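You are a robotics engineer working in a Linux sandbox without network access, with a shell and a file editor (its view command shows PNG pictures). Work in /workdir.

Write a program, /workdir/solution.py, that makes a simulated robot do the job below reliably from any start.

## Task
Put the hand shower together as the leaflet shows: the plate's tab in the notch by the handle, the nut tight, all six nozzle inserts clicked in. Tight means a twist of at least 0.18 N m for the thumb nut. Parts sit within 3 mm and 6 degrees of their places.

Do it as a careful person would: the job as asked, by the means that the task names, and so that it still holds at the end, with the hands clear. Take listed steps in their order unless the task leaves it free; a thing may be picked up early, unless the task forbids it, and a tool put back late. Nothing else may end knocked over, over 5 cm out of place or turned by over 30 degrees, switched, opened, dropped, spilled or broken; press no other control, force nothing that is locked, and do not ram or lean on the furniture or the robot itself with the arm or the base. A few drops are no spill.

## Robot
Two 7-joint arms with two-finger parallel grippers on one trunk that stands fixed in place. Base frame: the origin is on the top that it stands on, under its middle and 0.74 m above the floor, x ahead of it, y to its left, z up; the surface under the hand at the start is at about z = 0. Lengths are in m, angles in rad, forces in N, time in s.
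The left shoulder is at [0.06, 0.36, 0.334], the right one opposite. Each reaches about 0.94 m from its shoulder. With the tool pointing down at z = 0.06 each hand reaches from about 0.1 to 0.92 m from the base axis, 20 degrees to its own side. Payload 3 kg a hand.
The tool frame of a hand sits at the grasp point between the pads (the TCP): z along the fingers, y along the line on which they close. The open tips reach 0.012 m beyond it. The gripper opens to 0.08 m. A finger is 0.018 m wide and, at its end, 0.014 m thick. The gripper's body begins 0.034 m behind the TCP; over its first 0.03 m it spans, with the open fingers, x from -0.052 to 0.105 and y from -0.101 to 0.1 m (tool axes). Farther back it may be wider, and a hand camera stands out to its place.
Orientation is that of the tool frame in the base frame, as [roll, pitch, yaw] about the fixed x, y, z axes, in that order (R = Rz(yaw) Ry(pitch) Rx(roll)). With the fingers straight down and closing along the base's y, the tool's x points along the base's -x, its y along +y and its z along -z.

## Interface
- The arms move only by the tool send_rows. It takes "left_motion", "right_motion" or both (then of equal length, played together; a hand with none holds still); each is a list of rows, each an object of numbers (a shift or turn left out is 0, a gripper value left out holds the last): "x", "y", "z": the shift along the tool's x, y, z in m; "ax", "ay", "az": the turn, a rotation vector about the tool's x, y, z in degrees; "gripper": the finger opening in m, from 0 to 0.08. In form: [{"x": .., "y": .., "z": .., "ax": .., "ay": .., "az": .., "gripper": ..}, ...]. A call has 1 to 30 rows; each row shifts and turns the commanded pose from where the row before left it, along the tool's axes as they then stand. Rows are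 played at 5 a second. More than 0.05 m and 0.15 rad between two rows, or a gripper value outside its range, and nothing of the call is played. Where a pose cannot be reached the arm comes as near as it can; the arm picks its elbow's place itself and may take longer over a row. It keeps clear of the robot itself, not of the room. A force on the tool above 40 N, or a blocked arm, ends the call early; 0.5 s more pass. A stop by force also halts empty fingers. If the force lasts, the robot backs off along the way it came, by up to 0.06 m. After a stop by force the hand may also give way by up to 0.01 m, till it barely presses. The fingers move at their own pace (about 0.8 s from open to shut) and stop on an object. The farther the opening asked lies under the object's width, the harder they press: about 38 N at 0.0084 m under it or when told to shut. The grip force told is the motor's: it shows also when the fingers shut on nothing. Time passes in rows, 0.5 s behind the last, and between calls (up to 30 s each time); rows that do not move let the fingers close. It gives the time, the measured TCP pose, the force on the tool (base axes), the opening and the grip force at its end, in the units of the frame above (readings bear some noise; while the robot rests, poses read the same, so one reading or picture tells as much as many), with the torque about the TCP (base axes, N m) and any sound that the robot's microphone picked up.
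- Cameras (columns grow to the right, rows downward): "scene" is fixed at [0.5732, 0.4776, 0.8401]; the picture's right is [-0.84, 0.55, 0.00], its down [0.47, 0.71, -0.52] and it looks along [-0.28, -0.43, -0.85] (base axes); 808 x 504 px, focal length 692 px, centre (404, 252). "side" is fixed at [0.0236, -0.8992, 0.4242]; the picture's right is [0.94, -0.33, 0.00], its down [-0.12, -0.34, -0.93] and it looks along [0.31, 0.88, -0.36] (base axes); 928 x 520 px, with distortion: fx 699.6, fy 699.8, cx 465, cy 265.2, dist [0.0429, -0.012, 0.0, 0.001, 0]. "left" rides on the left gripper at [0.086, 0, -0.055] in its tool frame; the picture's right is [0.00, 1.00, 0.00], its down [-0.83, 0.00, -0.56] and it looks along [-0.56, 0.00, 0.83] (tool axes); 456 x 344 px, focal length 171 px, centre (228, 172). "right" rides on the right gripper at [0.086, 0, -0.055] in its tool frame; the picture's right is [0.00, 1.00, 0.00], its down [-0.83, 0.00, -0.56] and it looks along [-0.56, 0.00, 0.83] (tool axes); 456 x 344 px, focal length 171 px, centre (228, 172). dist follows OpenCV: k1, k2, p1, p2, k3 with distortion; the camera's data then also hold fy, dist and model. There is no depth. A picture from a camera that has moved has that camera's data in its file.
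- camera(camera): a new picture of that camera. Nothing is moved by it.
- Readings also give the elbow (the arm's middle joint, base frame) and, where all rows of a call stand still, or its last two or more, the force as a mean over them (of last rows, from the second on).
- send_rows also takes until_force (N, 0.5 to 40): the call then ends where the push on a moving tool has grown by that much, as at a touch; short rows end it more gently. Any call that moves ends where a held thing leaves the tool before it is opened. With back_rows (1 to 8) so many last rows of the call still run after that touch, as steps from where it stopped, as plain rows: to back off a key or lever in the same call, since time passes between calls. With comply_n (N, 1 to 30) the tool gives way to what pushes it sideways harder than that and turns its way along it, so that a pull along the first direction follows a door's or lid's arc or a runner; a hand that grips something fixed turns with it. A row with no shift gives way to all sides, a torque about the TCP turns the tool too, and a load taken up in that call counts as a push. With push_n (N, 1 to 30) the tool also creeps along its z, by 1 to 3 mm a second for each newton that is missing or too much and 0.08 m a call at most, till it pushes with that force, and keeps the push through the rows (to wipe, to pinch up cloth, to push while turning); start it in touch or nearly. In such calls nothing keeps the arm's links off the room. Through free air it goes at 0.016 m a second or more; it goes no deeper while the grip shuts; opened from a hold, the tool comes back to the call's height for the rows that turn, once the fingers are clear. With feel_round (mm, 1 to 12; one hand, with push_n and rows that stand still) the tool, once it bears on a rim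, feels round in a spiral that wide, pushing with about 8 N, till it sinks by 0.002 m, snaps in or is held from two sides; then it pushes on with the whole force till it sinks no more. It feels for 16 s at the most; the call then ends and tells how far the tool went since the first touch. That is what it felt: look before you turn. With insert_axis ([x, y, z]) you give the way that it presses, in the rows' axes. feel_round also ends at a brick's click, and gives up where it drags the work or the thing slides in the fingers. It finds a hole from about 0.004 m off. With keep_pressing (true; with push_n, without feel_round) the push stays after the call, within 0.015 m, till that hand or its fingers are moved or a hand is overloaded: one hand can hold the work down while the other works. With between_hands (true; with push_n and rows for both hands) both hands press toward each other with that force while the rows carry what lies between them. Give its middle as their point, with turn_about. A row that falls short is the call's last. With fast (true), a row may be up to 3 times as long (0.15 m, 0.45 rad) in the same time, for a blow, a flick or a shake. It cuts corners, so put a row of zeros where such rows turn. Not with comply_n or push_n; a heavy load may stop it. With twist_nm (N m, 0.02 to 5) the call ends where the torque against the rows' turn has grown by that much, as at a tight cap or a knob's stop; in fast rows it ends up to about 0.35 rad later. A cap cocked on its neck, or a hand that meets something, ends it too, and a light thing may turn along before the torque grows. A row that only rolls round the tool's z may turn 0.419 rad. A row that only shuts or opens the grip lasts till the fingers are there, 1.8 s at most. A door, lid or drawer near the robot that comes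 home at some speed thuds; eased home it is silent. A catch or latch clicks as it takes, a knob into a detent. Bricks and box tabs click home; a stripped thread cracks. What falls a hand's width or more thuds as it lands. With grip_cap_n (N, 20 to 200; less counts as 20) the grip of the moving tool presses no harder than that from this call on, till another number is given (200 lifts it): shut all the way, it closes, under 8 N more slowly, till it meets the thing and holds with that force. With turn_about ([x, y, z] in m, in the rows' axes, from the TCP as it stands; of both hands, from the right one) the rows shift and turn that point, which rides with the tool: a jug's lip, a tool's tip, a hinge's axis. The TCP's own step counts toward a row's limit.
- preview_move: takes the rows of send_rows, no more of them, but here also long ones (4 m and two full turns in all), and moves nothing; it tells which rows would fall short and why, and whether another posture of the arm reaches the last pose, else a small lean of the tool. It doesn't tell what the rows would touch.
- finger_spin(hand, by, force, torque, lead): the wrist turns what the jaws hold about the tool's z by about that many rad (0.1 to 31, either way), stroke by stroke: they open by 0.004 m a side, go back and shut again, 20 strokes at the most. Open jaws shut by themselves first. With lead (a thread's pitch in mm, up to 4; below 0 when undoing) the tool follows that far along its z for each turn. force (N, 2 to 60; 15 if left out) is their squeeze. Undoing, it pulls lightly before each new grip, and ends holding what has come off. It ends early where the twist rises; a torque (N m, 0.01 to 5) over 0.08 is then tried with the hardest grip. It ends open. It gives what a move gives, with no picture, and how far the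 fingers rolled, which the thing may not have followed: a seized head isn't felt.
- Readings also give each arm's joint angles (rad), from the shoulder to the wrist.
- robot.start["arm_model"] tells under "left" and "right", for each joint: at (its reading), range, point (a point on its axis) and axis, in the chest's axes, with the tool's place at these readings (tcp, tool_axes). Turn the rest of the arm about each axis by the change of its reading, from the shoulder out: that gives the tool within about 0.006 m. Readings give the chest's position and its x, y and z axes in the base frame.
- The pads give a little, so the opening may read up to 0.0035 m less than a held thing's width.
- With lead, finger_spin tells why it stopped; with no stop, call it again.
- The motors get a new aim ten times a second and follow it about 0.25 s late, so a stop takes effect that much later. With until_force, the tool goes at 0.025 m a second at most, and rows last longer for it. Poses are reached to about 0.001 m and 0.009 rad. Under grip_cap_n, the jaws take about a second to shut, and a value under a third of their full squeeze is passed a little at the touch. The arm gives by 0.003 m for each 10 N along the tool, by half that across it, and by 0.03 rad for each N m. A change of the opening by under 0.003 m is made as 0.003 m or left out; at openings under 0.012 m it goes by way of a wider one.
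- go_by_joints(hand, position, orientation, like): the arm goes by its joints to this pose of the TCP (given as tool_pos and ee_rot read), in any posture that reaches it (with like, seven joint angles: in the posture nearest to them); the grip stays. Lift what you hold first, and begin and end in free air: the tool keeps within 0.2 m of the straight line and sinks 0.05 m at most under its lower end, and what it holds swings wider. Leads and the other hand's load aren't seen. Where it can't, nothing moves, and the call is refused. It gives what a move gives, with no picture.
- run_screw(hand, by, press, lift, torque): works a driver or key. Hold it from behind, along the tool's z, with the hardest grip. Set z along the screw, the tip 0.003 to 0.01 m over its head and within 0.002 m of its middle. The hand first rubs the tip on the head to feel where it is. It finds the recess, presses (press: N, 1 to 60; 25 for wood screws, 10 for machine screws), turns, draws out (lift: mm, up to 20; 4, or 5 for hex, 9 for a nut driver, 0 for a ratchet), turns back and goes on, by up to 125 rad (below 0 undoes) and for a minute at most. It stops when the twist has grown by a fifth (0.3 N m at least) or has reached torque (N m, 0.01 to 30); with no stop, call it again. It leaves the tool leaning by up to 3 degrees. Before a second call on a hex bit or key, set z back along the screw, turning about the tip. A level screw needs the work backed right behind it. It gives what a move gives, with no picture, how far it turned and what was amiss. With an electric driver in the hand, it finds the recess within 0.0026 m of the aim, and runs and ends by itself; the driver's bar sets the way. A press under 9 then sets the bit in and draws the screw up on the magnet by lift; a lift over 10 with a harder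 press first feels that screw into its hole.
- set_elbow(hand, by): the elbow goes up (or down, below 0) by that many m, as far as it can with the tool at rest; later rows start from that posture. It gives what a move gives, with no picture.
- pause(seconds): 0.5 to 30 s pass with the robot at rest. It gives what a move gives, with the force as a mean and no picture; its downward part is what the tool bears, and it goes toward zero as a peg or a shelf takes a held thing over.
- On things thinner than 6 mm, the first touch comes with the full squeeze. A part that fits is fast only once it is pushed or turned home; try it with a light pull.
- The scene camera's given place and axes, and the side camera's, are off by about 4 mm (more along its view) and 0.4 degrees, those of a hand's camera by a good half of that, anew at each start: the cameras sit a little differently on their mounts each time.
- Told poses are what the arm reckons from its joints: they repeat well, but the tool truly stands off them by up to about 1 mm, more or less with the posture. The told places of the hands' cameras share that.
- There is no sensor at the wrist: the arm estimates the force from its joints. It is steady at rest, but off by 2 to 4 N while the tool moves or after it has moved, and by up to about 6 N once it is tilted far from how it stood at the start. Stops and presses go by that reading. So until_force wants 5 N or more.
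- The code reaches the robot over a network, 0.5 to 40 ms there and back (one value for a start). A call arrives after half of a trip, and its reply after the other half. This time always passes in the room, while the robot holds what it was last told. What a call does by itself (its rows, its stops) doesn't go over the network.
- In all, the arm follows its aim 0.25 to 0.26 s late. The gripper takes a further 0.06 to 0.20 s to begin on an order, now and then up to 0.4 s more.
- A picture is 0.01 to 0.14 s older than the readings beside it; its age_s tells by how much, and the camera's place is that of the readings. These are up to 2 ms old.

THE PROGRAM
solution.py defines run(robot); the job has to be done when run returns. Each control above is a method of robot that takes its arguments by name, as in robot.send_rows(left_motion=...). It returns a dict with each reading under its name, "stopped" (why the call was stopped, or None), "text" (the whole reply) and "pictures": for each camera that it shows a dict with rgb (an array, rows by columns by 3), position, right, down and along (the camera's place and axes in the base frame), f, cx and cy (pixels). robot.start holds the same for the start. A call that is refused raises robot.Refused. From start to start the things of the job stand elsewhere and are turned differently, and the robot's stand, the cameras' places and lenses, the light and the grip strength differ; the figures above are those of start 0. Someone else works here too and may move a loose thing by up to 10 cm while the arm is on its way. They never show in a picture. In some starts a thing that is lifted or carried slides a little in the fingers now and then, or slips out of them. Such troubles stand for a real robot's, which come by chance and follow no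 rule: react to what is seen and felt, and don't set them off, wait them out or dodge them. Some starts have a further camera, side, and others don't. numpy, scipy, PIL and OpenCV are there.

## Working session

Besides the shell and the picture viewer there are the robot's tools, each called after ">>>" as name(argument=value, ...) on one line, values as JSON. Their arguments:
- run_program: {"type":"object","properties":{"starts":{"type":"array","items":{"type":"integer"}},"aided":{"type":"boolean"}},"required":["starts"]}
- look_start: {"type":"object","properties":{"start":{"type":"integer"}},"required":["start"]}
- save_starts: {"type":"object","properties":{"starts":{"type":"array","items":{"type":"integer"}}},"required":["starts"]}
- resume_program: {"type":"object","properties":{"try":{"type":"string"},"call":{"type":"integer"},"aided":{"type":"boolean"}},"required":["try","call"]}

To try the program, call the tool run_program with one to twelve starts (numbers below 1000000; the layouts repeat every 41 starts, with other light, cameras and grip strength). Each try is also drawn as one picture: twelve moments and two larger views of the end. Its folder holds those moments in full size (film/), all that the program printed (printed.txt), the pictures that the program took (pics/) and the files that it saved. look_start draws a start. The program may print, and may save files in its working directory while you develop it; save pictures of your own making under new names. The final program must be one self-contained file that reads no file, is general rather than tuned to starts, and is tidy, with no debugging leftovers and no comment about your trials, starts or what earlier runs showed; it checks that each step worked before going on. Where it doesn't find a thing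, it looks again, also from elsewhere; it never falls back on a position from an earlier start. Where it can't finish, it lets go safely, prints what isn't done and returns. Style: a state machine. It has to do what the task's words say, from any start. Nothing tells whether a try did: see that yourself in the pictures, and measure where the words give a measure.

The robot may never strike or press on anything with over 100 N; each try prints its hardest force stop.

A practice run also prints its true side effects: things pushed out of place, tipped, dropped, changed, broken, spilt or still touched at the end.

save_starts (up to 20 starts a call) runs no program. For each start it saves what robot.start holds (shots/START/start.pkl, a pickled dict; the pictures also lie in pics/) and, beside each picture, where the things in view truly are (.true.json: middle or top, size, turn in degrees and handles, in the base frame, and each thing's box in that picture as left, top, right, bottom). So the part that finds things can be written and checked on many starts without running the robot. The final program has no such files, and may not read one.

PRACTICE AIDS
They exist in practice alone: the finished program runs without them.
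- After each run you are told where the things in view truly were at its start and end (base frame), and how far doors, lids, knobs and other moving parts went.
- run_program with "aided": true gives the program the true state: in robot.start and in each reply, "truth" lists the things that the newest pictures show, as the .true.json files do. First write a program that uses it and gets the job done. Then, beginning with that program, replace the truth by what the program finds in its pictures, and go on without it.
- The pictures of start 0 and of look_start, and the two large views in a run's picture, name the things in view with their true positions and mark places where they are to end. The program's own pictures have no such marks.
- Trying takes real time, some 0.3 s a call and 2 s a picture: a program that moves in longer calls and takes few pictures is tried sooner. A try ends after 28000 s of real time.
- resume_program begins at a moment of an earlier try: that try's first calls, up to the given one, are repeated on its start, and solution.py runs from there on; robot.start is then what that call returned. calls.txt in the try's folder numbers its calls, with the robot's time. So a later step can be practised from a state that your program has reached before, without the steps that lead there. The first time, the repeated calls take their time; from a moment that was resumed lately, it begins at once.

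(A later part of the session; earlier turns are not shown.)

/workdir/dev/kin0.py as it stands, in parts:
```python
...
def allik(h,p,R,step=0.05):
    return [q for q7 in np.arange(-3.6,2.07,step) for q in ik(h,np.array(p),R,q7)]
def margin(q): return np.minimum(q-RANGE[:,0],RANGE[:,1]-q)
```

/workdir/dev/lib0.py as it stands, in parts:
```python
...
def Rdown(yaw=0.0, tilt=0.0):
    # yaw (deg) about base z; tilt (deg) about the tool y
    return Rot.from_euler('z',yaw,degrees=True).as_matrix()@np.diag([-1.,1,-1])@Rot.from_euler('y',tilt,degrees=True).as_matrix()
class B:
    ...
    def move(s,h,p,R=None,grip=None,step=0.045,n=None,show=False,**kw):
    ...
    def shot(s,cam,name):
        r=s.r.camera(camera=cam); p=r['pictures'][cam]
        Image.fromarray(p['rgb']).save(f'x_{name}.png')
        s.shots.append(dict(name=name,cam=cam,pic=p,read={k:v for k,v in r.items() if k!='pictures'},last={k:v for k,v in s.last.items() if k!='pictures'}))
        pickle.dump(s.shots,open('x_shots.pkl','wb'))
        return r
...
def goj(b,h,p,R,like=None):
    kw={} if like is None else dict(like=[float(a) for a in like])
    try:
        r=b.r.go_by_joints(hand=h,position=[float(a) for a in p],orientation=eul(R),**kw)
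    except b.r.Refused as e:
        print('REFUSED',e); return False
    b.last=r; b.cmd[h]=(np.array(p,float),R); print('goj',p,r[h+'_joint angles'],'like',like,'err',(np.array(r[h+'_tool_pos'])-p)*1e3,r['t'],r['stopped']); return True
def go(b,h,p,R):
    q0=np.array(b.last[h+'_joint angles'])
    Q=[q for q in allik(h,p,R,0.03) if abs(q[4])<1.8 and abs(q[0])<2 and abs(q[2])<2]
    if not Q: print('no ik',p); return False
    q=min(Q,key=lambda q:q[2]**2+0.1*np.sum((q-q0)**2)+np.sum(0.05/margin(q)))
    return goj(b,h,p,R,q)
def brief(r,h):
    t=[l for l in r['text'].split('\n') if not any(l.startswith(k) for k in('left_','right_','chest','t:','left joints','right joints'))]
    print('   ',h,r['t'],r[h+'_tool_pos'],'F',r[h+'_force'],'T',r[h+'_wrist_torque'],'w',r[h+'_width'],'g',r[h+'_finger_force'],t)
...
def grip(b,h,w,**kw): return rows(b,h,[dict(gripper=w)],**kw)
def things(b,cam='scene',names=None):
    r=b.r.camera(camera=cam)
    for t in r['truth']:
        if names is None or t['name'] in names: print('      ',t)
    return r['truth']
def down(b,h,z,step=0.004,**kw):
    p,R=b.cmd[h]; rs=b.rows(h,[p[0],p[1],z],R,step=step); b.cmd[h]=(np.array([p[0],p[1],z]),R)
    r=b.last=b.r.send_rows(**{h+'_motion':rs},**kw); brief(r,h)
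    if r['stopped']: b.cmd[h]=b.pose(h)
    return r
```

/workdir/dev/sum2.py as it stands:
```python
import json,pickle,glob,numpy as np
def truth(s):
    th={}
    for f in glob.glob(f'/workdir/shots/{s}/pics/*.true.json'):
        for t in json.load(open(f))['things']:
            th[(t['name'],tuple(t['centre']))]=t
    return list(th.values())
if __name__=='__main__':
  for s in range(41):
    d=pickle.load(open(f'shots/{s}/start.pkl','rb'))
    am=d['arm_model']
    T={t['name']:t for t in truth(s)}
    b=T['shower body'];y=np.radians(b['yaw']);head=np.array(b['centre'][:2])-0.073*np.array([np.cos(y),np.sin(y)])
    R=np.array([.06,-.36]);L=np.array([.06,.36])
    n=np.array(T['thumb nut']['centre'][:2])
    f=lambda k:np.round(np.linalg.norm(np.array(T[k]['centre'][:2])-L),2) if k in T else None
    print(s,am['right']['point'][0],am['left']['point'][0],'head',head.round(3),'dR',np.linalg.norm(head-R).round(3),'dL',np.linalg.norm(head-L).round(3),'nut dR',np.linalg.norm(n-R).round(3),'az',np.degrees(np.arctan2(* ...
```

View /workdir/start0/pics/000_scene.png

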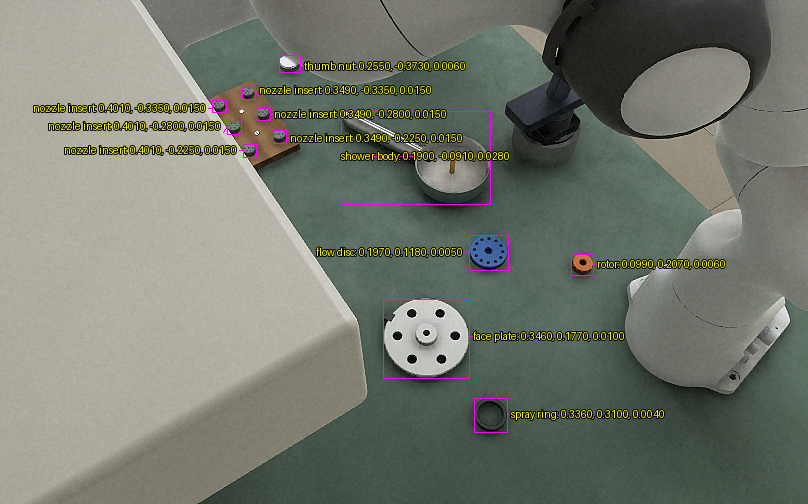

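View /workdir/runs/008_start1/film.png

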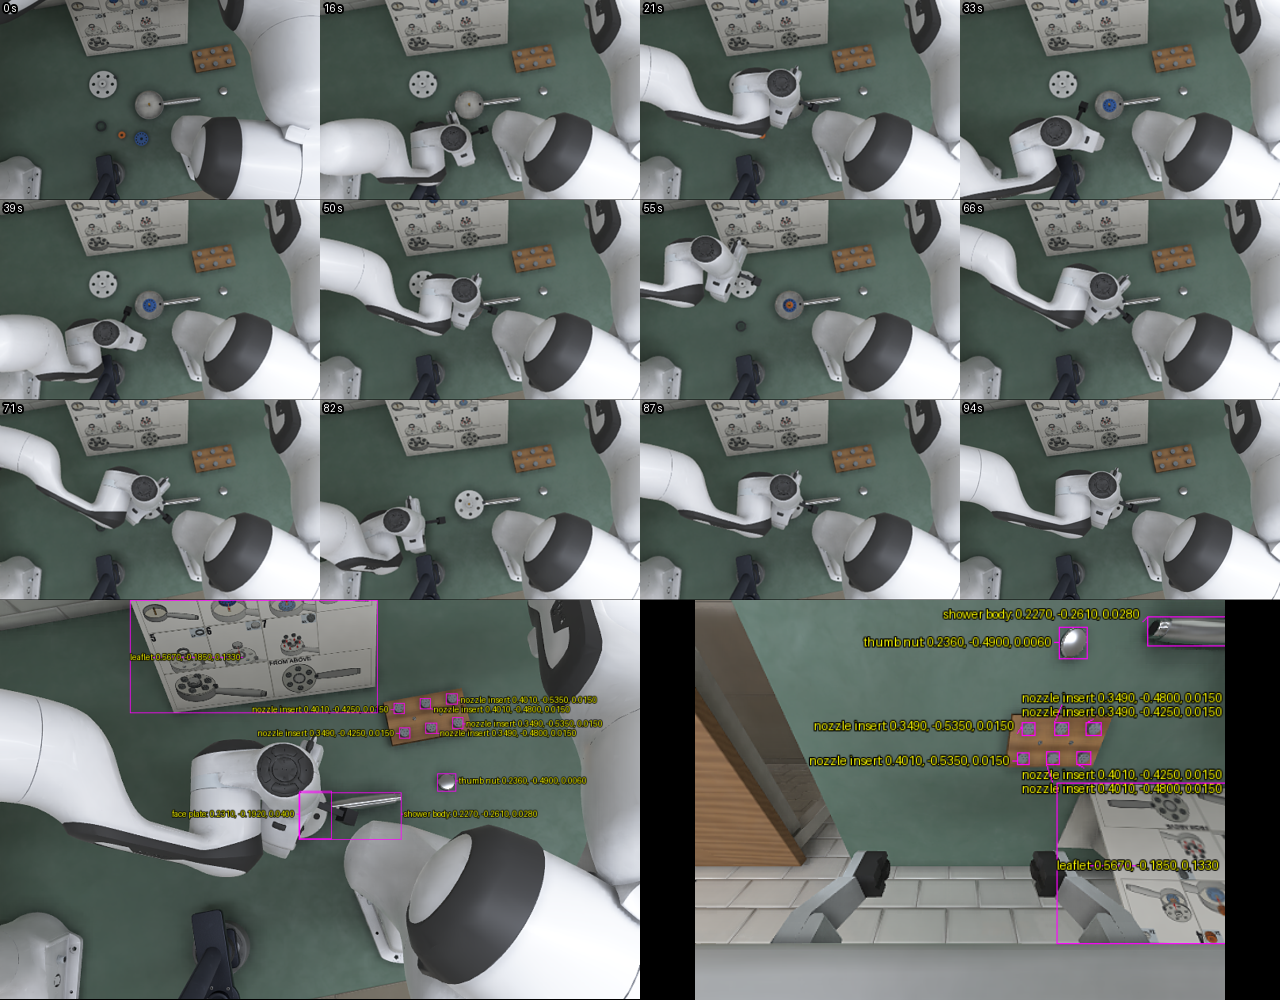

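```bash
cd /workdir; tail -60 runs/008_start1/printed.txt | cut -c1-400; ls runs/008_start1; python dev/sum2.py
```

```text
    left 26.8 [0.2312, -0.1884, 0.0256] F [-1.7, -1.6, 0.6] T [0.13, -0.16, -0.08] w 0.053 g 17.7 ["stopped in row 17 (left hand): the force on the tool changed by as much as was asked; the commanded pose now lies on the row's line, as far along as the tool got"]
    left 27.9 [0.2312, -0.1884, 0.0256] F [-1.6, -1.6, 0.5] T [0.13, -0.16, -0.09] w 0.053 g 17.4 []
    left 29.4 [0.2312, -0.1884, 0.0256] F [-1.6, -1.6, 0.3] T [0.13, -0.15, -0.07] w 0.062 g 0.1 []
    left 30.8 [0.2309, -0.1886, 0.0996] F [-0.7, 0.2, -0.5] T [-0.07, 0.03, -0.09] w 0.062 g 0.2 []
       {'name': 'shower body', 'centre': [0.227, -0.262, 0.028], 'size': [0.258, 0.112, 0.056], 'yaw': -93.0, 'tilt': 0, 'foot_top_z': [0.0, 0.057]}
       {'name': 'flow disc', 'centre': [0.23, -0.189, 0.017], 'size': [0.054, 0.054, 0.009], 'yaw': -158.0, 'tilt': 0, 'foot_top_z': [0.012, 0.021]}
===== rotor
goj [0.137, -0.0616, 0.12] [1.133, 0.08, 0.248, 2.639, -0.054, 0.424, -2.236] like [ 1.201  0.079  0.183  2.638 -0.035  0.426 -2.25 ] err [0.5 0.  0.1] 33.3 None
    left 34.4 [0.1374, -0.0615, 0.1199] F [1.3, 0.0, -0.2] T [-0.05, 0.12, -0.1] w 0.048 g 0.0 []
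    left 35.9 [0.1368, -0.0617, 0.0288] F [-1.0, -1.3, -0.9] T [0.05, 0.03, -0.03] w 0.048 g 0.0 []
    left 37.2 [0.1365, -0.0616, 0.014] F [-0.4, -1.4, -0.4] T [0.2, -0.03, -0.04] w 0.048 g 0.1 []
    left 38.9 [0.1365, -0.0616, 0.014] F [-0.5, -1.4, -0.4] T [0.21, -0.02, -0.04] w 0.0268 g 17.7 []
    left 40.0 [0.1365, -0.0616, 0.014] F [-0.4, -1.4, -0.4] T [0.19, -0.02, -0.04] w 0.0268 g 17.5 []
    left 41.8 [0.1371, -0.0611, 0.1204] F [-0.4, -0.7, 0.1] T [0.03, 0.1, -0.17] w 0.0268 g 17.7 []
goj [np.float64(0.2308), np.float64(-0.1884), 0.12] [0.398, 0.616, 0.885, 2.094, -0.712, 0.754, -3.491] like [ 0.411  0.608  0.871  2.092 -0.691  0.756 -3.51 ] err [-0.5 -0.2  0.1] 44.4 None
    left 45.5 [0.2304, -0.1888, 0.0731] F [-0.2, -1.2, -0.6] T [0.09, 0.02, -0.11] w 0.0268 g 17.2 []
       {'name': 'shower body', 'centre': [0.227, -0.262, 0.028], 'size': [0.258, 0.112, 0.056], 'yaw': -93.0, 'tilt': 0, 'foot_top_z': [0.0, 0.057]}
       {'name': 'rotor', 'centre': [0.23, -0.189, 0.065], 'size': [0.028, 0.028, 0.012], 'yaw': -149.0, 'tilt': 0, 'foot_top_z': [0.059, 0.071]}
    left 49.0 [0.231, -0.1887, 0.035] F [-0.7, 1.7, 6.3] T [-0.08, -0.01, -0.15] w 0.0268 g 18.1 []
    left 50.1 [0.2309, -0.1887, 0.035] F [-0.7, 1.3, 6.1] T [-0.05, -0.01, -0.14] w 0.0268 g 17.3 []
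    left 51.5 [0.2307, -0.1887, 0.0349] F [-0.7, 0.0, 0.5] T [-0.11, 0.01, -0.14] w 0.0359 g 0.0 []
    left 52.9 [0.2306, -0.1883, 0.1003] F [0.0, -0.3, -1.4] T [0.0, 0.1, -0.1] w 0.0359 g 0.1 []
       {'name': 'shower body', 'centre': [0.227, -0.262, 0.028], 'size': [0.258, 0.112, 0.056], 'yaw': -93.0, 'tilt': 0, 'foot_top_z': [0.0, 0.057]}
       {'name': 'rotor', 'centre': [0.23, -0.189, 0.027], 'size': [0.028, 0.028, 0.012], 'yaw': -149.0, 'tilt': 0, 'foot_top_z': [0.021, 0.033]}
===== face plate
goj [0.3512, -0.0188, 0.12] [-0.494, 0.895, 1.36, 2.379, -1.182, 0.965, -3.552] like [-0.495  0.917  1.366  2.374 -1.196  0.989 -3.54 ] err [-0.1  0.5  0.2] 55.2 None
    left 56.1 [0.3511, -0.0184, 0.1201] F [-0.9, 0.6, -0.3] T [-0.14, -0.11, -0.19] w 0.0477 g 0.0 []
    left 57.6 [0.3511, -0.019, 0.0377] F [0.1, -0.9, -0.3] T [0.05, 0.05, -0.08] w 0.0477 g 0.1 []
    left 59.0 [0.351, -0.019, 0.0227] F [0.0, -0.4, -0.1] T [0.0, 0.01, -0.09] w 0.0477 g 0.1 []
    left 60.6 [0.3511, -0.019, 0.0227] F [-0.1, -0.4, 0.0] T [-0.04, -0.02, -0.11] w 0.0286 g 18.0 []
    left 61.7 [0.3511, -0.0189, 0.0227] F [0.0, -0.4, -0.1] T [-0.01, 0.01, -0.11] w 0.0286 g 17.9 []
    left 63.3 [0.3506, -0.0184, 0.1199] F [0.1, -0.5, -0.9] T [0.08, 0.11, -0.05] w 0.0286 g 17.6 []
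goj [np.float64(0.2308), np.float64(-0.1884), 0.12] [0.049, 1.306, 1.424, 2.023, -1.389, 1.328, -3.604] like [ 0.04   1.37   1.457  2.022 -1.437  1.383 -3.6  ] err [-0.1 -0.1 -0.1] 64.9 None
    left 65.8 [0.2305, -0.1889, 0.0829] F [0.6, 0.1, -0.4] T [-0.07, 0.16, -0.11] w 0.0286 g 17.7 []
       {'name': 'shower body', 'centre': [0.227, -0.262, 0.028], 'size': [0.258, 0.112, 0.056], 'yaw': -93.0, 'tilt': 0, 'foot_top_z': [0.0, 0.057]}
       {'name': 'face plate', 'centre': [0.231, -0.192, 0.07], 'size': [0.119, 0.112, 0.019], 'yaw': -93.0, 'tilt': 0, 'foot_top_z': [0.06, 0.079]}
    left 68.7 [0.2309, -0.1886, 0.0525] F [-0.4, -1.0, 3.9] T [0.06, 0.1, -0.05] w 0.0286 g 18.3 []
    left 69.8 [0.2309, -0.1886, 0.0525] F [-0.4, -1.0, 3.9] T [0.05, 0.1, -0.05] w 0.0286 g 17.9 []
    left 71.3 [0.2309, -0.1885, 0.0525] F [-0.3, -1.2, 0.4] T [0.03, 0.11, -0.05] w 0.0365 g 0.1 []
    left 72.4 [0.2308, -0.1886, 0.1006] F [0.0, -0.6, -0.2] T [0.06, 0.01, -0.05] w 0.0365 g 0.1 []
       {'name': 'shower body', 'centre': [0.227, -0.261, 0.028], 'size': [0.258, 0.112, 0.056], 'yaw': -93.0, 'tilt': 0, 'foot_top_z': [0.0, 0.057]}
       {'name': 'face plate', 'centre': [0.231, -0.192, 0.04], 'size': [0.119, 0.112, 0.019], 'yaw': -93.0, 'tilt': 0, 'foot_top_z': [0.03, 0.049]}
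===== spray ring
goj [0.1858, 0.0146, 0.12] [1.038, -0.063, 0.19, 2.827, 0.038, 0.379, -3.522] like [ 1.069 -0.063  0.159  2.83   0.027  0.373 -3.51 ] err [ 0.4 -0.1  0.4] 75.9 None
    left 76.8 [0.1862, 0.0145, 0.1204] F [-0.3, -1.5, -0.5] T [0.11, -0.03, -0.13] w 0.0605 g 0.1 []
    left 78.3 [0.1861, 0.0149, 0.028] F [-0.7, -0.4, -0.2] T [-0.01, 0.11, -0.13] w 0.0605 g 0.1 []
    left 79.7 [0.1858, 0.0139, 0.0135] F [-1.4, 0.6, -1.1] T [-0.11, -0.17, -0.07] w 0.0605 g 0.0 []
    left 81.3 [0.1857, 0.0148, 0.0133] F [-1.4, 0.3, -1.1] T [-0.09, -0.1, -0.09] w 0.04 g 18.1 []
    left 82.4 [0.1857, 0.0148, 0.0133] F [-1.4, 0.3, -1.0] T [-0.08, -0.09, -0.08] w 0.04 g 17.3 []
    left 84.2 [0.1854, 0.015, 0.1205] F [-1.2, -0.5, -0.5] T [-0.02, -0.06, -0.07] w 0.04 g 17.5 []
goj [np.float64(0.2308), np.float64(-0.1884), 0.12] [0.442, 0.586, 0.836, 2.098, -0.656, 0.737, -3.529] like [ 0.455  0.579  0.823  2.097 -0.642  0.734 -3.54 ] err [ 0.5 -0.2 -0.1] 86.2 None
    left 87.3 [0.2305, -0.1885, 0.0731] F [0.1, 0.2, 0.9] T [-0.03, 0.03, 0.0] w 0.04 g 17.6 []
       {'name': 'shower body', 'centre': [0.227, -0.261, 0.028], 'size': [0.258, 0.112, 0.056], 'yaw': -93.0, 'tilt': 0, 'foot_top_z': [0.0, 0.057]}
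       {'name': 'spray ring', 'centre': [0.231, -0.188, 0.064], 'size': [0.041, 0.041, 0.008], 'yaw': -115.0, 'tilt': 0, 'foot_top_z': [0.059, 0.068]}
    left 89.6 [0.2308, -0.1884, 0.0535] F [-0.1, 1.2, 5.4] T [0.06, 0.06, -0.17] w 0.04 g 18.1 []
    left 90.7 [0.2308, -0.1884, 0.0535] F [-0.1, 0.9, 5.2] T [0.06, 0.07, -0.18] w 0.04 g 17.5 []
    left 92.6 [0.2307, -0.1883, 0.0534] F [-0.1, -0.1, 0.2] T [0.02, 0.05, -0.17] w 0.0491 g 0.0 []
    left 93.8 [0.2312, -0.1881, 0.0988] F [-0.1, -0.8, -0.6] T [0.02, 0.12, -0.13] w 0.0491 g 0.0 []
       {'name': 'shower body', 'centre': [0.227, -0.261, 0.028], 'size': [0.258, 0.112, 0.056], 'yaw': -93.0, 'tilt': 0, 'foot_top_z': [0.0, 0.057]}
       {'name': 'spray ring', 'centre': [0.231, -0.188, 0.044], 'size': [0.041, 0.041, 0.008], 'yaw': -115.0, 'tilt': 0, 'foot_top_z': [0.04, 0.048]}
calls.txt
film
film.png
pics
printed.txt
solution.py
x_face plate_0.png
x_face plate_1.png
x_face plate_2.png
x_face plate_3.png
x_face plate_4.png
x_flow disc_0.png
x_flow disc_1.png
x_flow disc_2.png
x_flow disc_3.png
x_flow disc_4.png
x_rotor_0.png
x_rotor_1.png
x_rotor_2.png
x_rotor_3.png
x_rotor_4.png
x_shots.pkl
x_spray ring_0.png
x_spray ring_1.png
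x_spray ring_2.png
x_spray ring_3.png
x_spray ring_4.png
0 [0.06, -0.36, 0.0] [0.06, 0.36, 0.0] head [ 0.161 -0.024] dR 0.351 dL 0.397 nut dR 0.195 az -4.0 L: [np.float64(0.28), np.float64(0.16), np.float64(0.34), np.float64(0.28)] plate-body yaw 4.0
1 [0.06, -0.36, 0.0] [0.06, 0.36, 0.0] head [ 0.231 -0.188] dR 0.242 dL 0.574 nut dR 0.219 az -36.0 L: [np.float64(0.5), np.float64(0.43), np.float64(0.48), np.float64(0.37)] plate-body yaw 23.0
2 [0.06, -0.36, 0.0] [0.06, 0.36, 0.0] head [ 0.203 -0.135] dR 0.267 dL 0.515 nut dR 0.19 az -36.0 L: [np.float64(0.36), np.float64(0.27), np.float64(0.4), np.float64(0.37)] plate-body yaw -12.0
3 [0.06, -0.36, 0.0] [0.06, 0.36, 0.0] head [ 0.244 -0.245] dR 0.217 dL 0.633 nut dR 0.211 az -68.0 L: [np.float64(0.48), np.float64(0.43), np.float64(0.54), np.float64(0.41)] plate-body yaw 19.0
4 [0.06, -0.36, 0.0] [0.06, 0.36, 0.0] head [ 0.253 -0.261] dR 0.217 dL 0.65 nut dR 0.173 az -60.0 L: [np.float64(0.43), np.float64(0.35), np.float64(0.49), np.float64(0.34)] plate-body yaw 34.0
5 [0.06, -0.36, 0.0] [0.06, 0.36, 0.0] head [ 0.227 -0.234] dR 0.209 dL 0.617 nut dR 0.144 az -65.0 L: [np.float64(0.45), np.float64(0.33), np.float64(0.48), np.float64(0.33)] plate-body yaw -1.0
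6 [0.06, -0.36, 0.0] [0.06, 0.36, 0.0] head [ 0.2   -0.185] dR 0.224 dL 0.563 nut dR 0.167 az -24.0 L: [np.float64(0.46), np.float64(0.42), np.float64(0.44), np.float64(0.27)] plate-body yaw 10.0
7 [0.06, -0.36, 0.0] [0.06, 0.36, 0.0] head [ 0.242 -0.212] dR 0.234 dL 0.601 nut dR 0.281 az -47.0 L: [np.float64(0.43), np.float64(0.44), np.float64(0.5), np.float64(0.41)] plate-body yaw 78.0
8 [0.06, -0.36, 0.0] [0.06, 0.36, 0.0] head [ 0.281 -0.236] dR 0.253 dL 0.635 nut dR 0.287 az -26.0 L: [np.float64(0.52), np.float64(0.43), np.float64(0.49), np.float64(0.35)] plate-body yaw -13.0
9 [0.06, -0.36, 0.0] [0.06, 0.36, 0.0] head [ 0.245 -0.21 ] dR 0.238 dL 0.599 nut dR 0.165 az -63.0 L: [np.float64(0.41), np.float64(0.3), np.float64(0.44), np.float64(0.25)] plate-body yaw 5.0
10 [0.06, -0.36, 0.0] [0.06, 0.36, 0.0] head [ 0.244 -0.225] dR 0.228 dL 0.613 nut dR 0.198 az -37.0 L: [np.float64(0.44), np.float64(0.41), np.float64(0.48), np.float64(0.35)] plate-body yaw 26.0
11 [0.06, -0.36, 0.0] [0.06, 0.36, 0.0] head [ 0.237 -0.21 ] dR 0.231 dL 0.597 nut dR 0.185 az -52.0 L: [np.float64(0.43), np.float64(0.37), np.float64(0.49), np.float64(0.26)] plate-body yaw 11.0
12 [0.06, -0.36, 0.0] [0.06, 0.36, 0.0] head [ 0.215 -0.201] dR 0.222 dL 0.582 nut dR 0.134 az -45.0 L: [np.float64(0.46), np.float64(0.4), np.float64(0.55), np.float64(0.33)] plate-body yaw 46.0
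13 [0.06, -0.36, 0.0] [0.06, 0.36, 0.0] head [ 0.2  -0.17] dR 0.236 dL 0.548 nut dR 0.118 az -89.0 L: [np.float64(0.44), np.float64(0.36), np.float64(0.4), np.float64(0.2)] plate-body yaw 32.0
14 [0.06, -0.36, 0.0] [0.06, 0.36, 0.0] head [ 0.247 -0.208] dR 0.241 dL 0.598 nut dR 0.117 az -65.0 L: [np.float64(0.46), np.float64(0.42), np.float64(0.47), np.float64(0.28)] plate-body yaw 44.0
15 [0.06, -0.36, 0.0] [0.06, 0.36, 0.0] head [ 0.21  -0.168] dR 0.243 dL 0.549 nut dR 0.167 az -34.0 L: [np.float64(0.37), np.float64(0.34), np.float64(0.47), np.float64(0.21)] plate-body yaw 9.0
16 [0.06, -0.36, 0.0] [0.06, 0.36, 0.0] head [ 0.261 -0.213] dR 0.249 dL 0.607 nut dR 0.229 az -46.0 L: [np.float64(0.52), np.float64(0.38), np.float64(0.48), np.float64(0.27)] plate-body yaw 27.0
17 [0.06, -0.36, 0.0] [0.06, 0.36, 0.0] head [ 0.246 -0.212] dR 0.237 dL 0.602 nut dR 0.229 az -63.0 L: [np.float64(0.45), np.float64(0.41), np.float64(0.48), np.float64(0.3)] plate-body yaw 13.0
18 [0.06, -0.36, 0.0] [0.06, 0.36, 0.0] head [ 0.242 -0.232] dR 0.222 dL 0.619 nut dR 0.176 az -70.0 L: [np.float64(0.53), np.float64(0.46), np.float64(0.52), np.float64(0.32)] plate-body yaw 27.0
19 [0.06, -0.36, 0.0] [0.06, 0.36, 0.0] head [ 0.225 -0.221] dR 0.216 dL 0.604 nut dR 0.223 az -45.0 L: [np.float64(0.43), np.float64(0.35), np.float64(0.46), np.float64(0.27)] plate-body yaw 10.0
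20 [0.06, -0.36, 0.0] [0.06, 0.36, 0.0] head [ 0.195 -0.168] dR 0.234 dL 0.545 nut dR 0.232 az -34.0 L: [np.float64(0.37), np.float64(0.33), np.float64(0.43), np.float64(0.37)] plate-body yaw -6.0
21 [0.06, -0.36, 0.0] [0.06, 0.36, 0.0] head [ 0.22  -0.165] dR 0.252 dL 0.549 nut dR 0.149 az -42.0 L: [None, np.float64(0.26), np.float64(0.41), np.float64(0.25)] plate-body yaw 19.0
22 [0.06, -0.36, 0.0] [0.06, 0.36, 0.0] head [ 0.198 -0.118] dR 0.278 dL 0.498 nut dR 0.126 az -3.0 L: [np.float64(0.33), np.float64(0.24), np.float64(0.46), np.float64(0.31)] plate-body yaw 25.0
23 [0.06, -0.36, 0.0] [0.06, 0.36, 0.0] head [ 0.273 -0.208] dR 0.262 dL 0.606 nut dR 0.271 az -35.0 L: [np.float64(0.6), np.float64(0.36), np.float64(0.46), np.float64(0.28)] plate-body yaw 19.0
24 [0.06, -0.36, 0.0] [0.06, 0.36, 0.0] head [ 0.206 -0.159] dR 0.249 dL 0.539 nut dR 0.137 az -57.0 L: [np.float64(0.4), np.float64(0.35), np.float64(0.46), np.float64(0.22)] plate-body yaw 14.0
25 [0.06, -0.36, 0.0] [0.06, 0.36, 0.0] head [ 0.256 -0.215] dR 0.244 dL 0.608 nut dR 0.162 az -73.0 L: [np.float64(0.48), np.float64(0.4), np.float64(0.51), np.float64(0.36)] plate-body yaw 18.0
26 [0.06, -0.36, 0.0] [0.06, 0.36, 0.0] head [ 0.22  -0.234] dR 0.204 dL 0.615 nut dR 0.122 az -58.0 L: [np.float64(0.49), np.float64(0.33), np.float64(0.56), np.float64(0.29)] plate-body yaw 54.0
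27 [0.06, -0.36, 0.0] [0.06, 0.36, 0.0] head [ 0.178 -0.081] dR 0.303 dL 0.457 nut dR 0.196 az 6.0 L: [np.float64(0.37), np.float64(0.22), np.float64(0.35), np.float64(0.21)] plate-body yaw -19.0
28 [0.06, -0.36, 0.0] [0.06, 0.36, 0.0] head [ 0.252 -0.243] dR 0.225 dL 0.633 nut dR 0.133 az -66.0 L: [np.float64(0.44), np.float64(0.51), np.float64(0.49), np.float64(0.29)] plate-body yaw -5.0
29 [0.06, -0.36, 0.0] [0.06, 0.36, 0.0] head [ 0.308 -0.229] dR 0.281 dL 0.639 nut dR 0.131 az -24.0 L: [np.float64(0.54), np.float64(0.29), np.float64(0.47), np.float64(0.35)] plate-body yaw 21.0
30 [0.06, -0.36, 0.0] [0.06, 0.36, 0.0] head [ 0.189 -0.022] dR 0.362 dL 0.404 nut dR 0.204 az 15.0 L: [np.float64(0.26), np.float64(0.26), np.float64(0.37), np.float64(0.18)] plate-body yaw 53.0
31 [0.06, -0.36, 0.0] [0.06, 0.36, 0.0] head [ 0.207 -0.174] dR 0.237 dL 0.554 nut dR 0.117 az -53.0 L: [np.float64(0.39), np.float64(0.38), np.float64(0.45), np.float64(0.35)] plate-body yaw 8.0
32 [0.06, -0.36, 0.0] [0.06, 0.36, 0.0] head [ 0.21  -0.223] dR 0.203 dL 0.602 nut dR 0.144 az -58.0 L: [np.float64(0.43), np.float64(0.39), np.float64(0.51), np.float64(0.24)] plate-body yaw 39.0
33 [0.06, -0.36, 0.0] [0.06, 0.36, 0.0] head [ 0.23  -0.193] dR 0.238 dL 0.579 nut dR 0.234 az -44.0 L: [np.float64(0.42), np.float64(0.46), np.float64(0.52), np.float64(0.33)] plate-body yaw 10.0
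34 [0.06, -0.36, 0.0] [0.06, 0.36, 0.0] head [ 0.21  -0.233] dR 0.197 dL 0.611 nut dR 0.268 az -40.0 L: [np.float64(0.48), np.float64(0.28), np.float64(0.51), np.float64(0.41)] plate-body yaw 18.0
35 [0.06, -0.36, 0.0] [0.06, 0.36, 0.0] head [ 0.227 -0.21 ] dR 0.225 dL 0.594 nut dR 0.167 az -56.0 L: [np.float64(0.54), np.float64(0.4), np.float64(0.49), np.float64(0.26)] plate-body yaw -12.0
36 [0.06, -0.36, 0.0] [0.06, 0.36, 0.0] head [ 0.203 -0.201] dR 0.214 dL 0.579 nut dR 0.132 az -56.0 L: [np.float64(0.43), np.float64(0.4), np.float64(0.49), np.float64(0.35)] plate-body yaw -17.0
37 [0.06, -0.36, 0.0] [0.06, 0.36, 0.0] head [ 0.236 -0.224] dR 0.222 dL 0.61 nut dR 0.14 az -54.0 L: [np.float64(0.47), np.float64(0.41), np.float64(0.43), np.float64(0.19)] plate-body yaw 10.0
38 [0.06, -0.36, 0.0] [0.06, 0.36, 0.0] head [ 0.212 -0.218] dR 0.208 dL 0.597 nut dR 0.196 az -44.0 L: [np.float64(0.39), np.float64(0.31), np.float64(0.43), np.float64(0.32)] plate-body yaw 15.0
39 [0.06, -0.36, 0.0] [0.06, 0.36, 0.0] head [ 0.241 -0.202] dR 0.241 dL 0.59 nut dR 0.144 az -43.0 L: [np.float64(0.45), np.float64(0.32), np.float64(0.47), np.float64(0.32)] plate-body yaw 33.0
40 [0.06, -0.36, 0.0] [0.06, 0.36, 0.0] head [ 0.197 -0.195] dR 0.214 dL 0.572 nut dR 0.19 az -63.0 L: [np.float64(0.45), np.float64(0.34), np.float64(0.44), np.float64(0.24)] plate-body yaw 0.0
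```

```bash
cd /workdir; cat > dev/exp.sh <<'E'
#!/bin/bash
cat /workdir/dev/lib0.py /workdir/dev/kin0.py $1 > /workdir/solution.py
E
chmod +x dev/exp.sh
cat > dev/e1.py <<'E'
def flip(b,h,p,R):
    Q=[q for q in allik(h,p,R,0.03) if abs(q[4])>1.8 and abs(q[0])<2 and abs(q[2])<2]
    q=min(Q,key=lambda q:q[2]**2*.2+np.sum(0.05/margin(q)))
    return goj(b,h,p,R,q)
def run(robot):
    b=B(robot); h='left'
    down(b,h,.0545,.01,until_force=8)
    grip(b,h,0.0,grip_cap_n=20)
    b.move(h,[0.27,-0.02,0.0545],step=0.012)
    brief(b.last,h)
    grip(b,h,0.05); down(b,h,.12,.02); b.shot(h,'dragged')
    T=things(b,h)
    go(b,h,[0.25,0.5,0.35],Rdown(60))
    h='right'
    R=Rdown(180-36)
    flip(b,h,[.236,-.490,.08],R); b.shot(h,'nut0')
    grip(b,h,0.054); down(b,h,.0135,.01,until_force=8); b.shot(h,'nut1')
    grip(b,h,0.0,grip_cap_n=20); b.shot(h,'nut2')
    down(b,h,.09,.02); b.shot(h,'nut3'); things(b,h,['thumb nut'])
    go(b,h,[0.3,-0.2,0.2],Rdown(0)); b.shot(h,'nut4')
    go(b,h,[0.27,-0.02,0.12],Rdown(50)); b.shot(h,'nut5')
    things(b,h)
E
dev/exp.sh dev/e1.py
```

```text
(no output)
```

>>> resume_program(try="008_start1", call=83, aided=true)

```text
start 1: the program ran to its end; ended at 121 s after 23 calls; force stops 0; side effects: hs nut is still touched; picture: runs/009_start1/film.png
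truly, at the start (base frame, m): shower body middle [0.227, -0.261, 0.028], turned -93.0 degrees; flow disc middle [0.109, -0.134, 0.005], turned -118.0 degrees; rotor middle [0.137, -0.061, 0.006], turned -59.0 degrees; face plate middle [0.352, -0.022, 0.01], turned -70.0 degrees; spray ring middle [0.186, 0.015, 0.004], turned -86.0 degrees; nozzle insert middle [0.349, -0.425, 0.015], turned -90.0 degrees; nozzle insert middle [0.349, -0.48, 0.015], turned -90.0 degrees; nozzle insert middle [0.349, -0.535, 0.015], turned -90.0 degrees; nozzle insert middle [0.401, -0.425, 0.015], turned -90.0 degrees; nozzle insert middle [0.401, -0.48, 0.015], turned -90.0 degrees; nozzle insert middle [0.401, -0.535, 0.015], turned -90.0 degrees; thumb nut middle [0.236, -0.49, 0.006], turned -104.0 degrees; leaflet middle [0.567, -0.185, 0.133], turned -93.0 degrees
truly, at the end (base frame, m): shower body middle [0.257, -0.094, 0.028], turned -100.0 degrees; flow disc middle [0.27, -0.022, 0.017], turned -165.0 degrees; rotor middle [0.27, -0.022, 0.027], turned -156.0 degrees; face plate middle [0.27, -0.025, 0.04], turned -100.0 degrees; spray ring middle [0.27, -0.021, 0.044], turned -115.0 degrees; nozzle insert middle [0.349, -0.425, 0.015], turned -90.0 degrees; nozzle insert middle [0.349, -0.48, 0.015], turned -90.0 degrees; nozzle insert middle [0.349, -0.535, 0.015], turned -90.0 degrees; nozzle insert middle [0.401, -0.425, 0.015], turned -90.0 degrees; nozzle insert middle [0.401, -0.48, 0.015], turned -90.0 degrees; nozzle insert middle [0.401, -0.535, 0.015], turned -90.0 degrees; thumb nut middle [0.235, -0.489, 0.083], turned -104.0 degrees; leaflet middle [0.567, -0.185, 0.133], turned -93.0 degrees
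539 g 0.1 []
    right 117.5 [0.2355, -0.4904, 0.0129] F [-0.8, -0.4, 0.2] T [0.09, -0.16, 0.06] w 0.0539 g 0.1 []
    right 119.2 [0.236, -0.4906, 0.0132] F [-1.6, -0.5, 1.5] T [0.05, -0.28, 0.06] w 0.0332 g 17.7 []
    right 120.8 [0.2359, -0.4903, 0.0898] F [-1.2, 0.1, -0.4] T [0.07, -0.18, -0.02] w 0.0332 g 17.7 []
       {'name': 'thumb nut', 'centre': [0.235, -0.489, 0.083], 'size': [0.034, 0.034, 0.012], 'yaw': -104.0, 'tilt': 0, 'foot_top_z': [0.077, 0.089]}
REFUSED it found no way there; nothing moved
REFUSED it found no way there; nothing moved
       {'name': 'shower body', 'centre': [0.257, -0.094, 0.028], 'size': [0.258, 0.112, 0.056], 'yaw': -100.0, 'tilt': 0, 'foot_top_z': [0.0, 0.057]}
       {'name': 'flow disc', 'centre': [0.27, -0.022, 0.017], 'size': [0.054, 0.054, 0.009], 'yaw': -165.0, 'tilt': 0, 'foot_top_z': [0.012, 0.021]}
       {'name': 'rotor', 'centre': [0.27, -0.022, 0.027], 'size': [0.028, 0.028, 0.012], 'yaw': -156.0, 'tilt': 0, 'foot_top_z': [0.021, 0.033]}
       {'name': 'face plate', 'centre': [0.27, -0.025, 0.04], 'size': [0.119, 0.112, 0.019], 'yaw': -100.0, 'tilt': 0, 'foot_top_z': [0.03, 0.049]}
       {'name': 'spray ring', 'centre': [0.27, -0.021, 0.044], 'size': [0.041, 0.041, 0.008], 'yaw': -115.0, 'tilt': 0, 'foot_top_z': [0.04, 0.048]}
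       {'name': 'nozzle insert', 'centre': [0.349, -0.425, 0.015], 'size': [0.02, 0.02, 0.017], 'yaw': -90.0, 'tilt': 0, 'foot_top_z': [0.006, 0.023]}
       {'name': 'nozzle insert', 'centre': [0.349, -0.48, 0.015], 'size': [0.02, 0.02, 0.017], 'yaw': -90.0, 'tilt': 0, 'foot_top_z': [0.006, 0.023]}
       {'name': 'nozzle insert', 'centre': [0.349, -0.535, 0.015], 'size': [0.02, 0.02, 0.017], 'yaw': -90.0, 'tilt': 0, 'foot_top_z': [0.006, 0.023]}
       {'name': 'nozzle insert', 'centre': [0.401, -0.425, 0.015], 'size': [0.02, 0.02, 0.017], 'yaw': -90.0, 'tilt': 0, 'foot_top_z': [0.006, 0.023]}
       {'name': 'nozzle insert', 'centre': [0.401, -0.48, 0.015], 'size': [0.02, 0.02, 0.017], 'yaw': -90.0, 'tilt': 0, 'foot_top_z': [0.006, 0.023]}
       {'name': 'nozzle insert', 'centre': [0.401, -0.535, 0.015], 'size': [0.02, 0.02, 0.017], 'yaw': -90.0, 'tilt': 0, 'foot_top_z': [0.006, 0.023]}
       {'name': 'thumb nut', 'centre': [0.235, -0.489, 0.083], 'size': [0.034, 0.034, 0.012], 'yaw': -104.0, 'tilt': 0, 'foot_top_z': [0.077, 0.089]}
       {'name': 'leaflet', 'centre': [0.567, -0.185, 0.133], 'size': [0.42, 0.193, 0.265], 'yaw': -93.0, 'tilt': 0, 'foot_top_z': [0.0, 0.265]}
```

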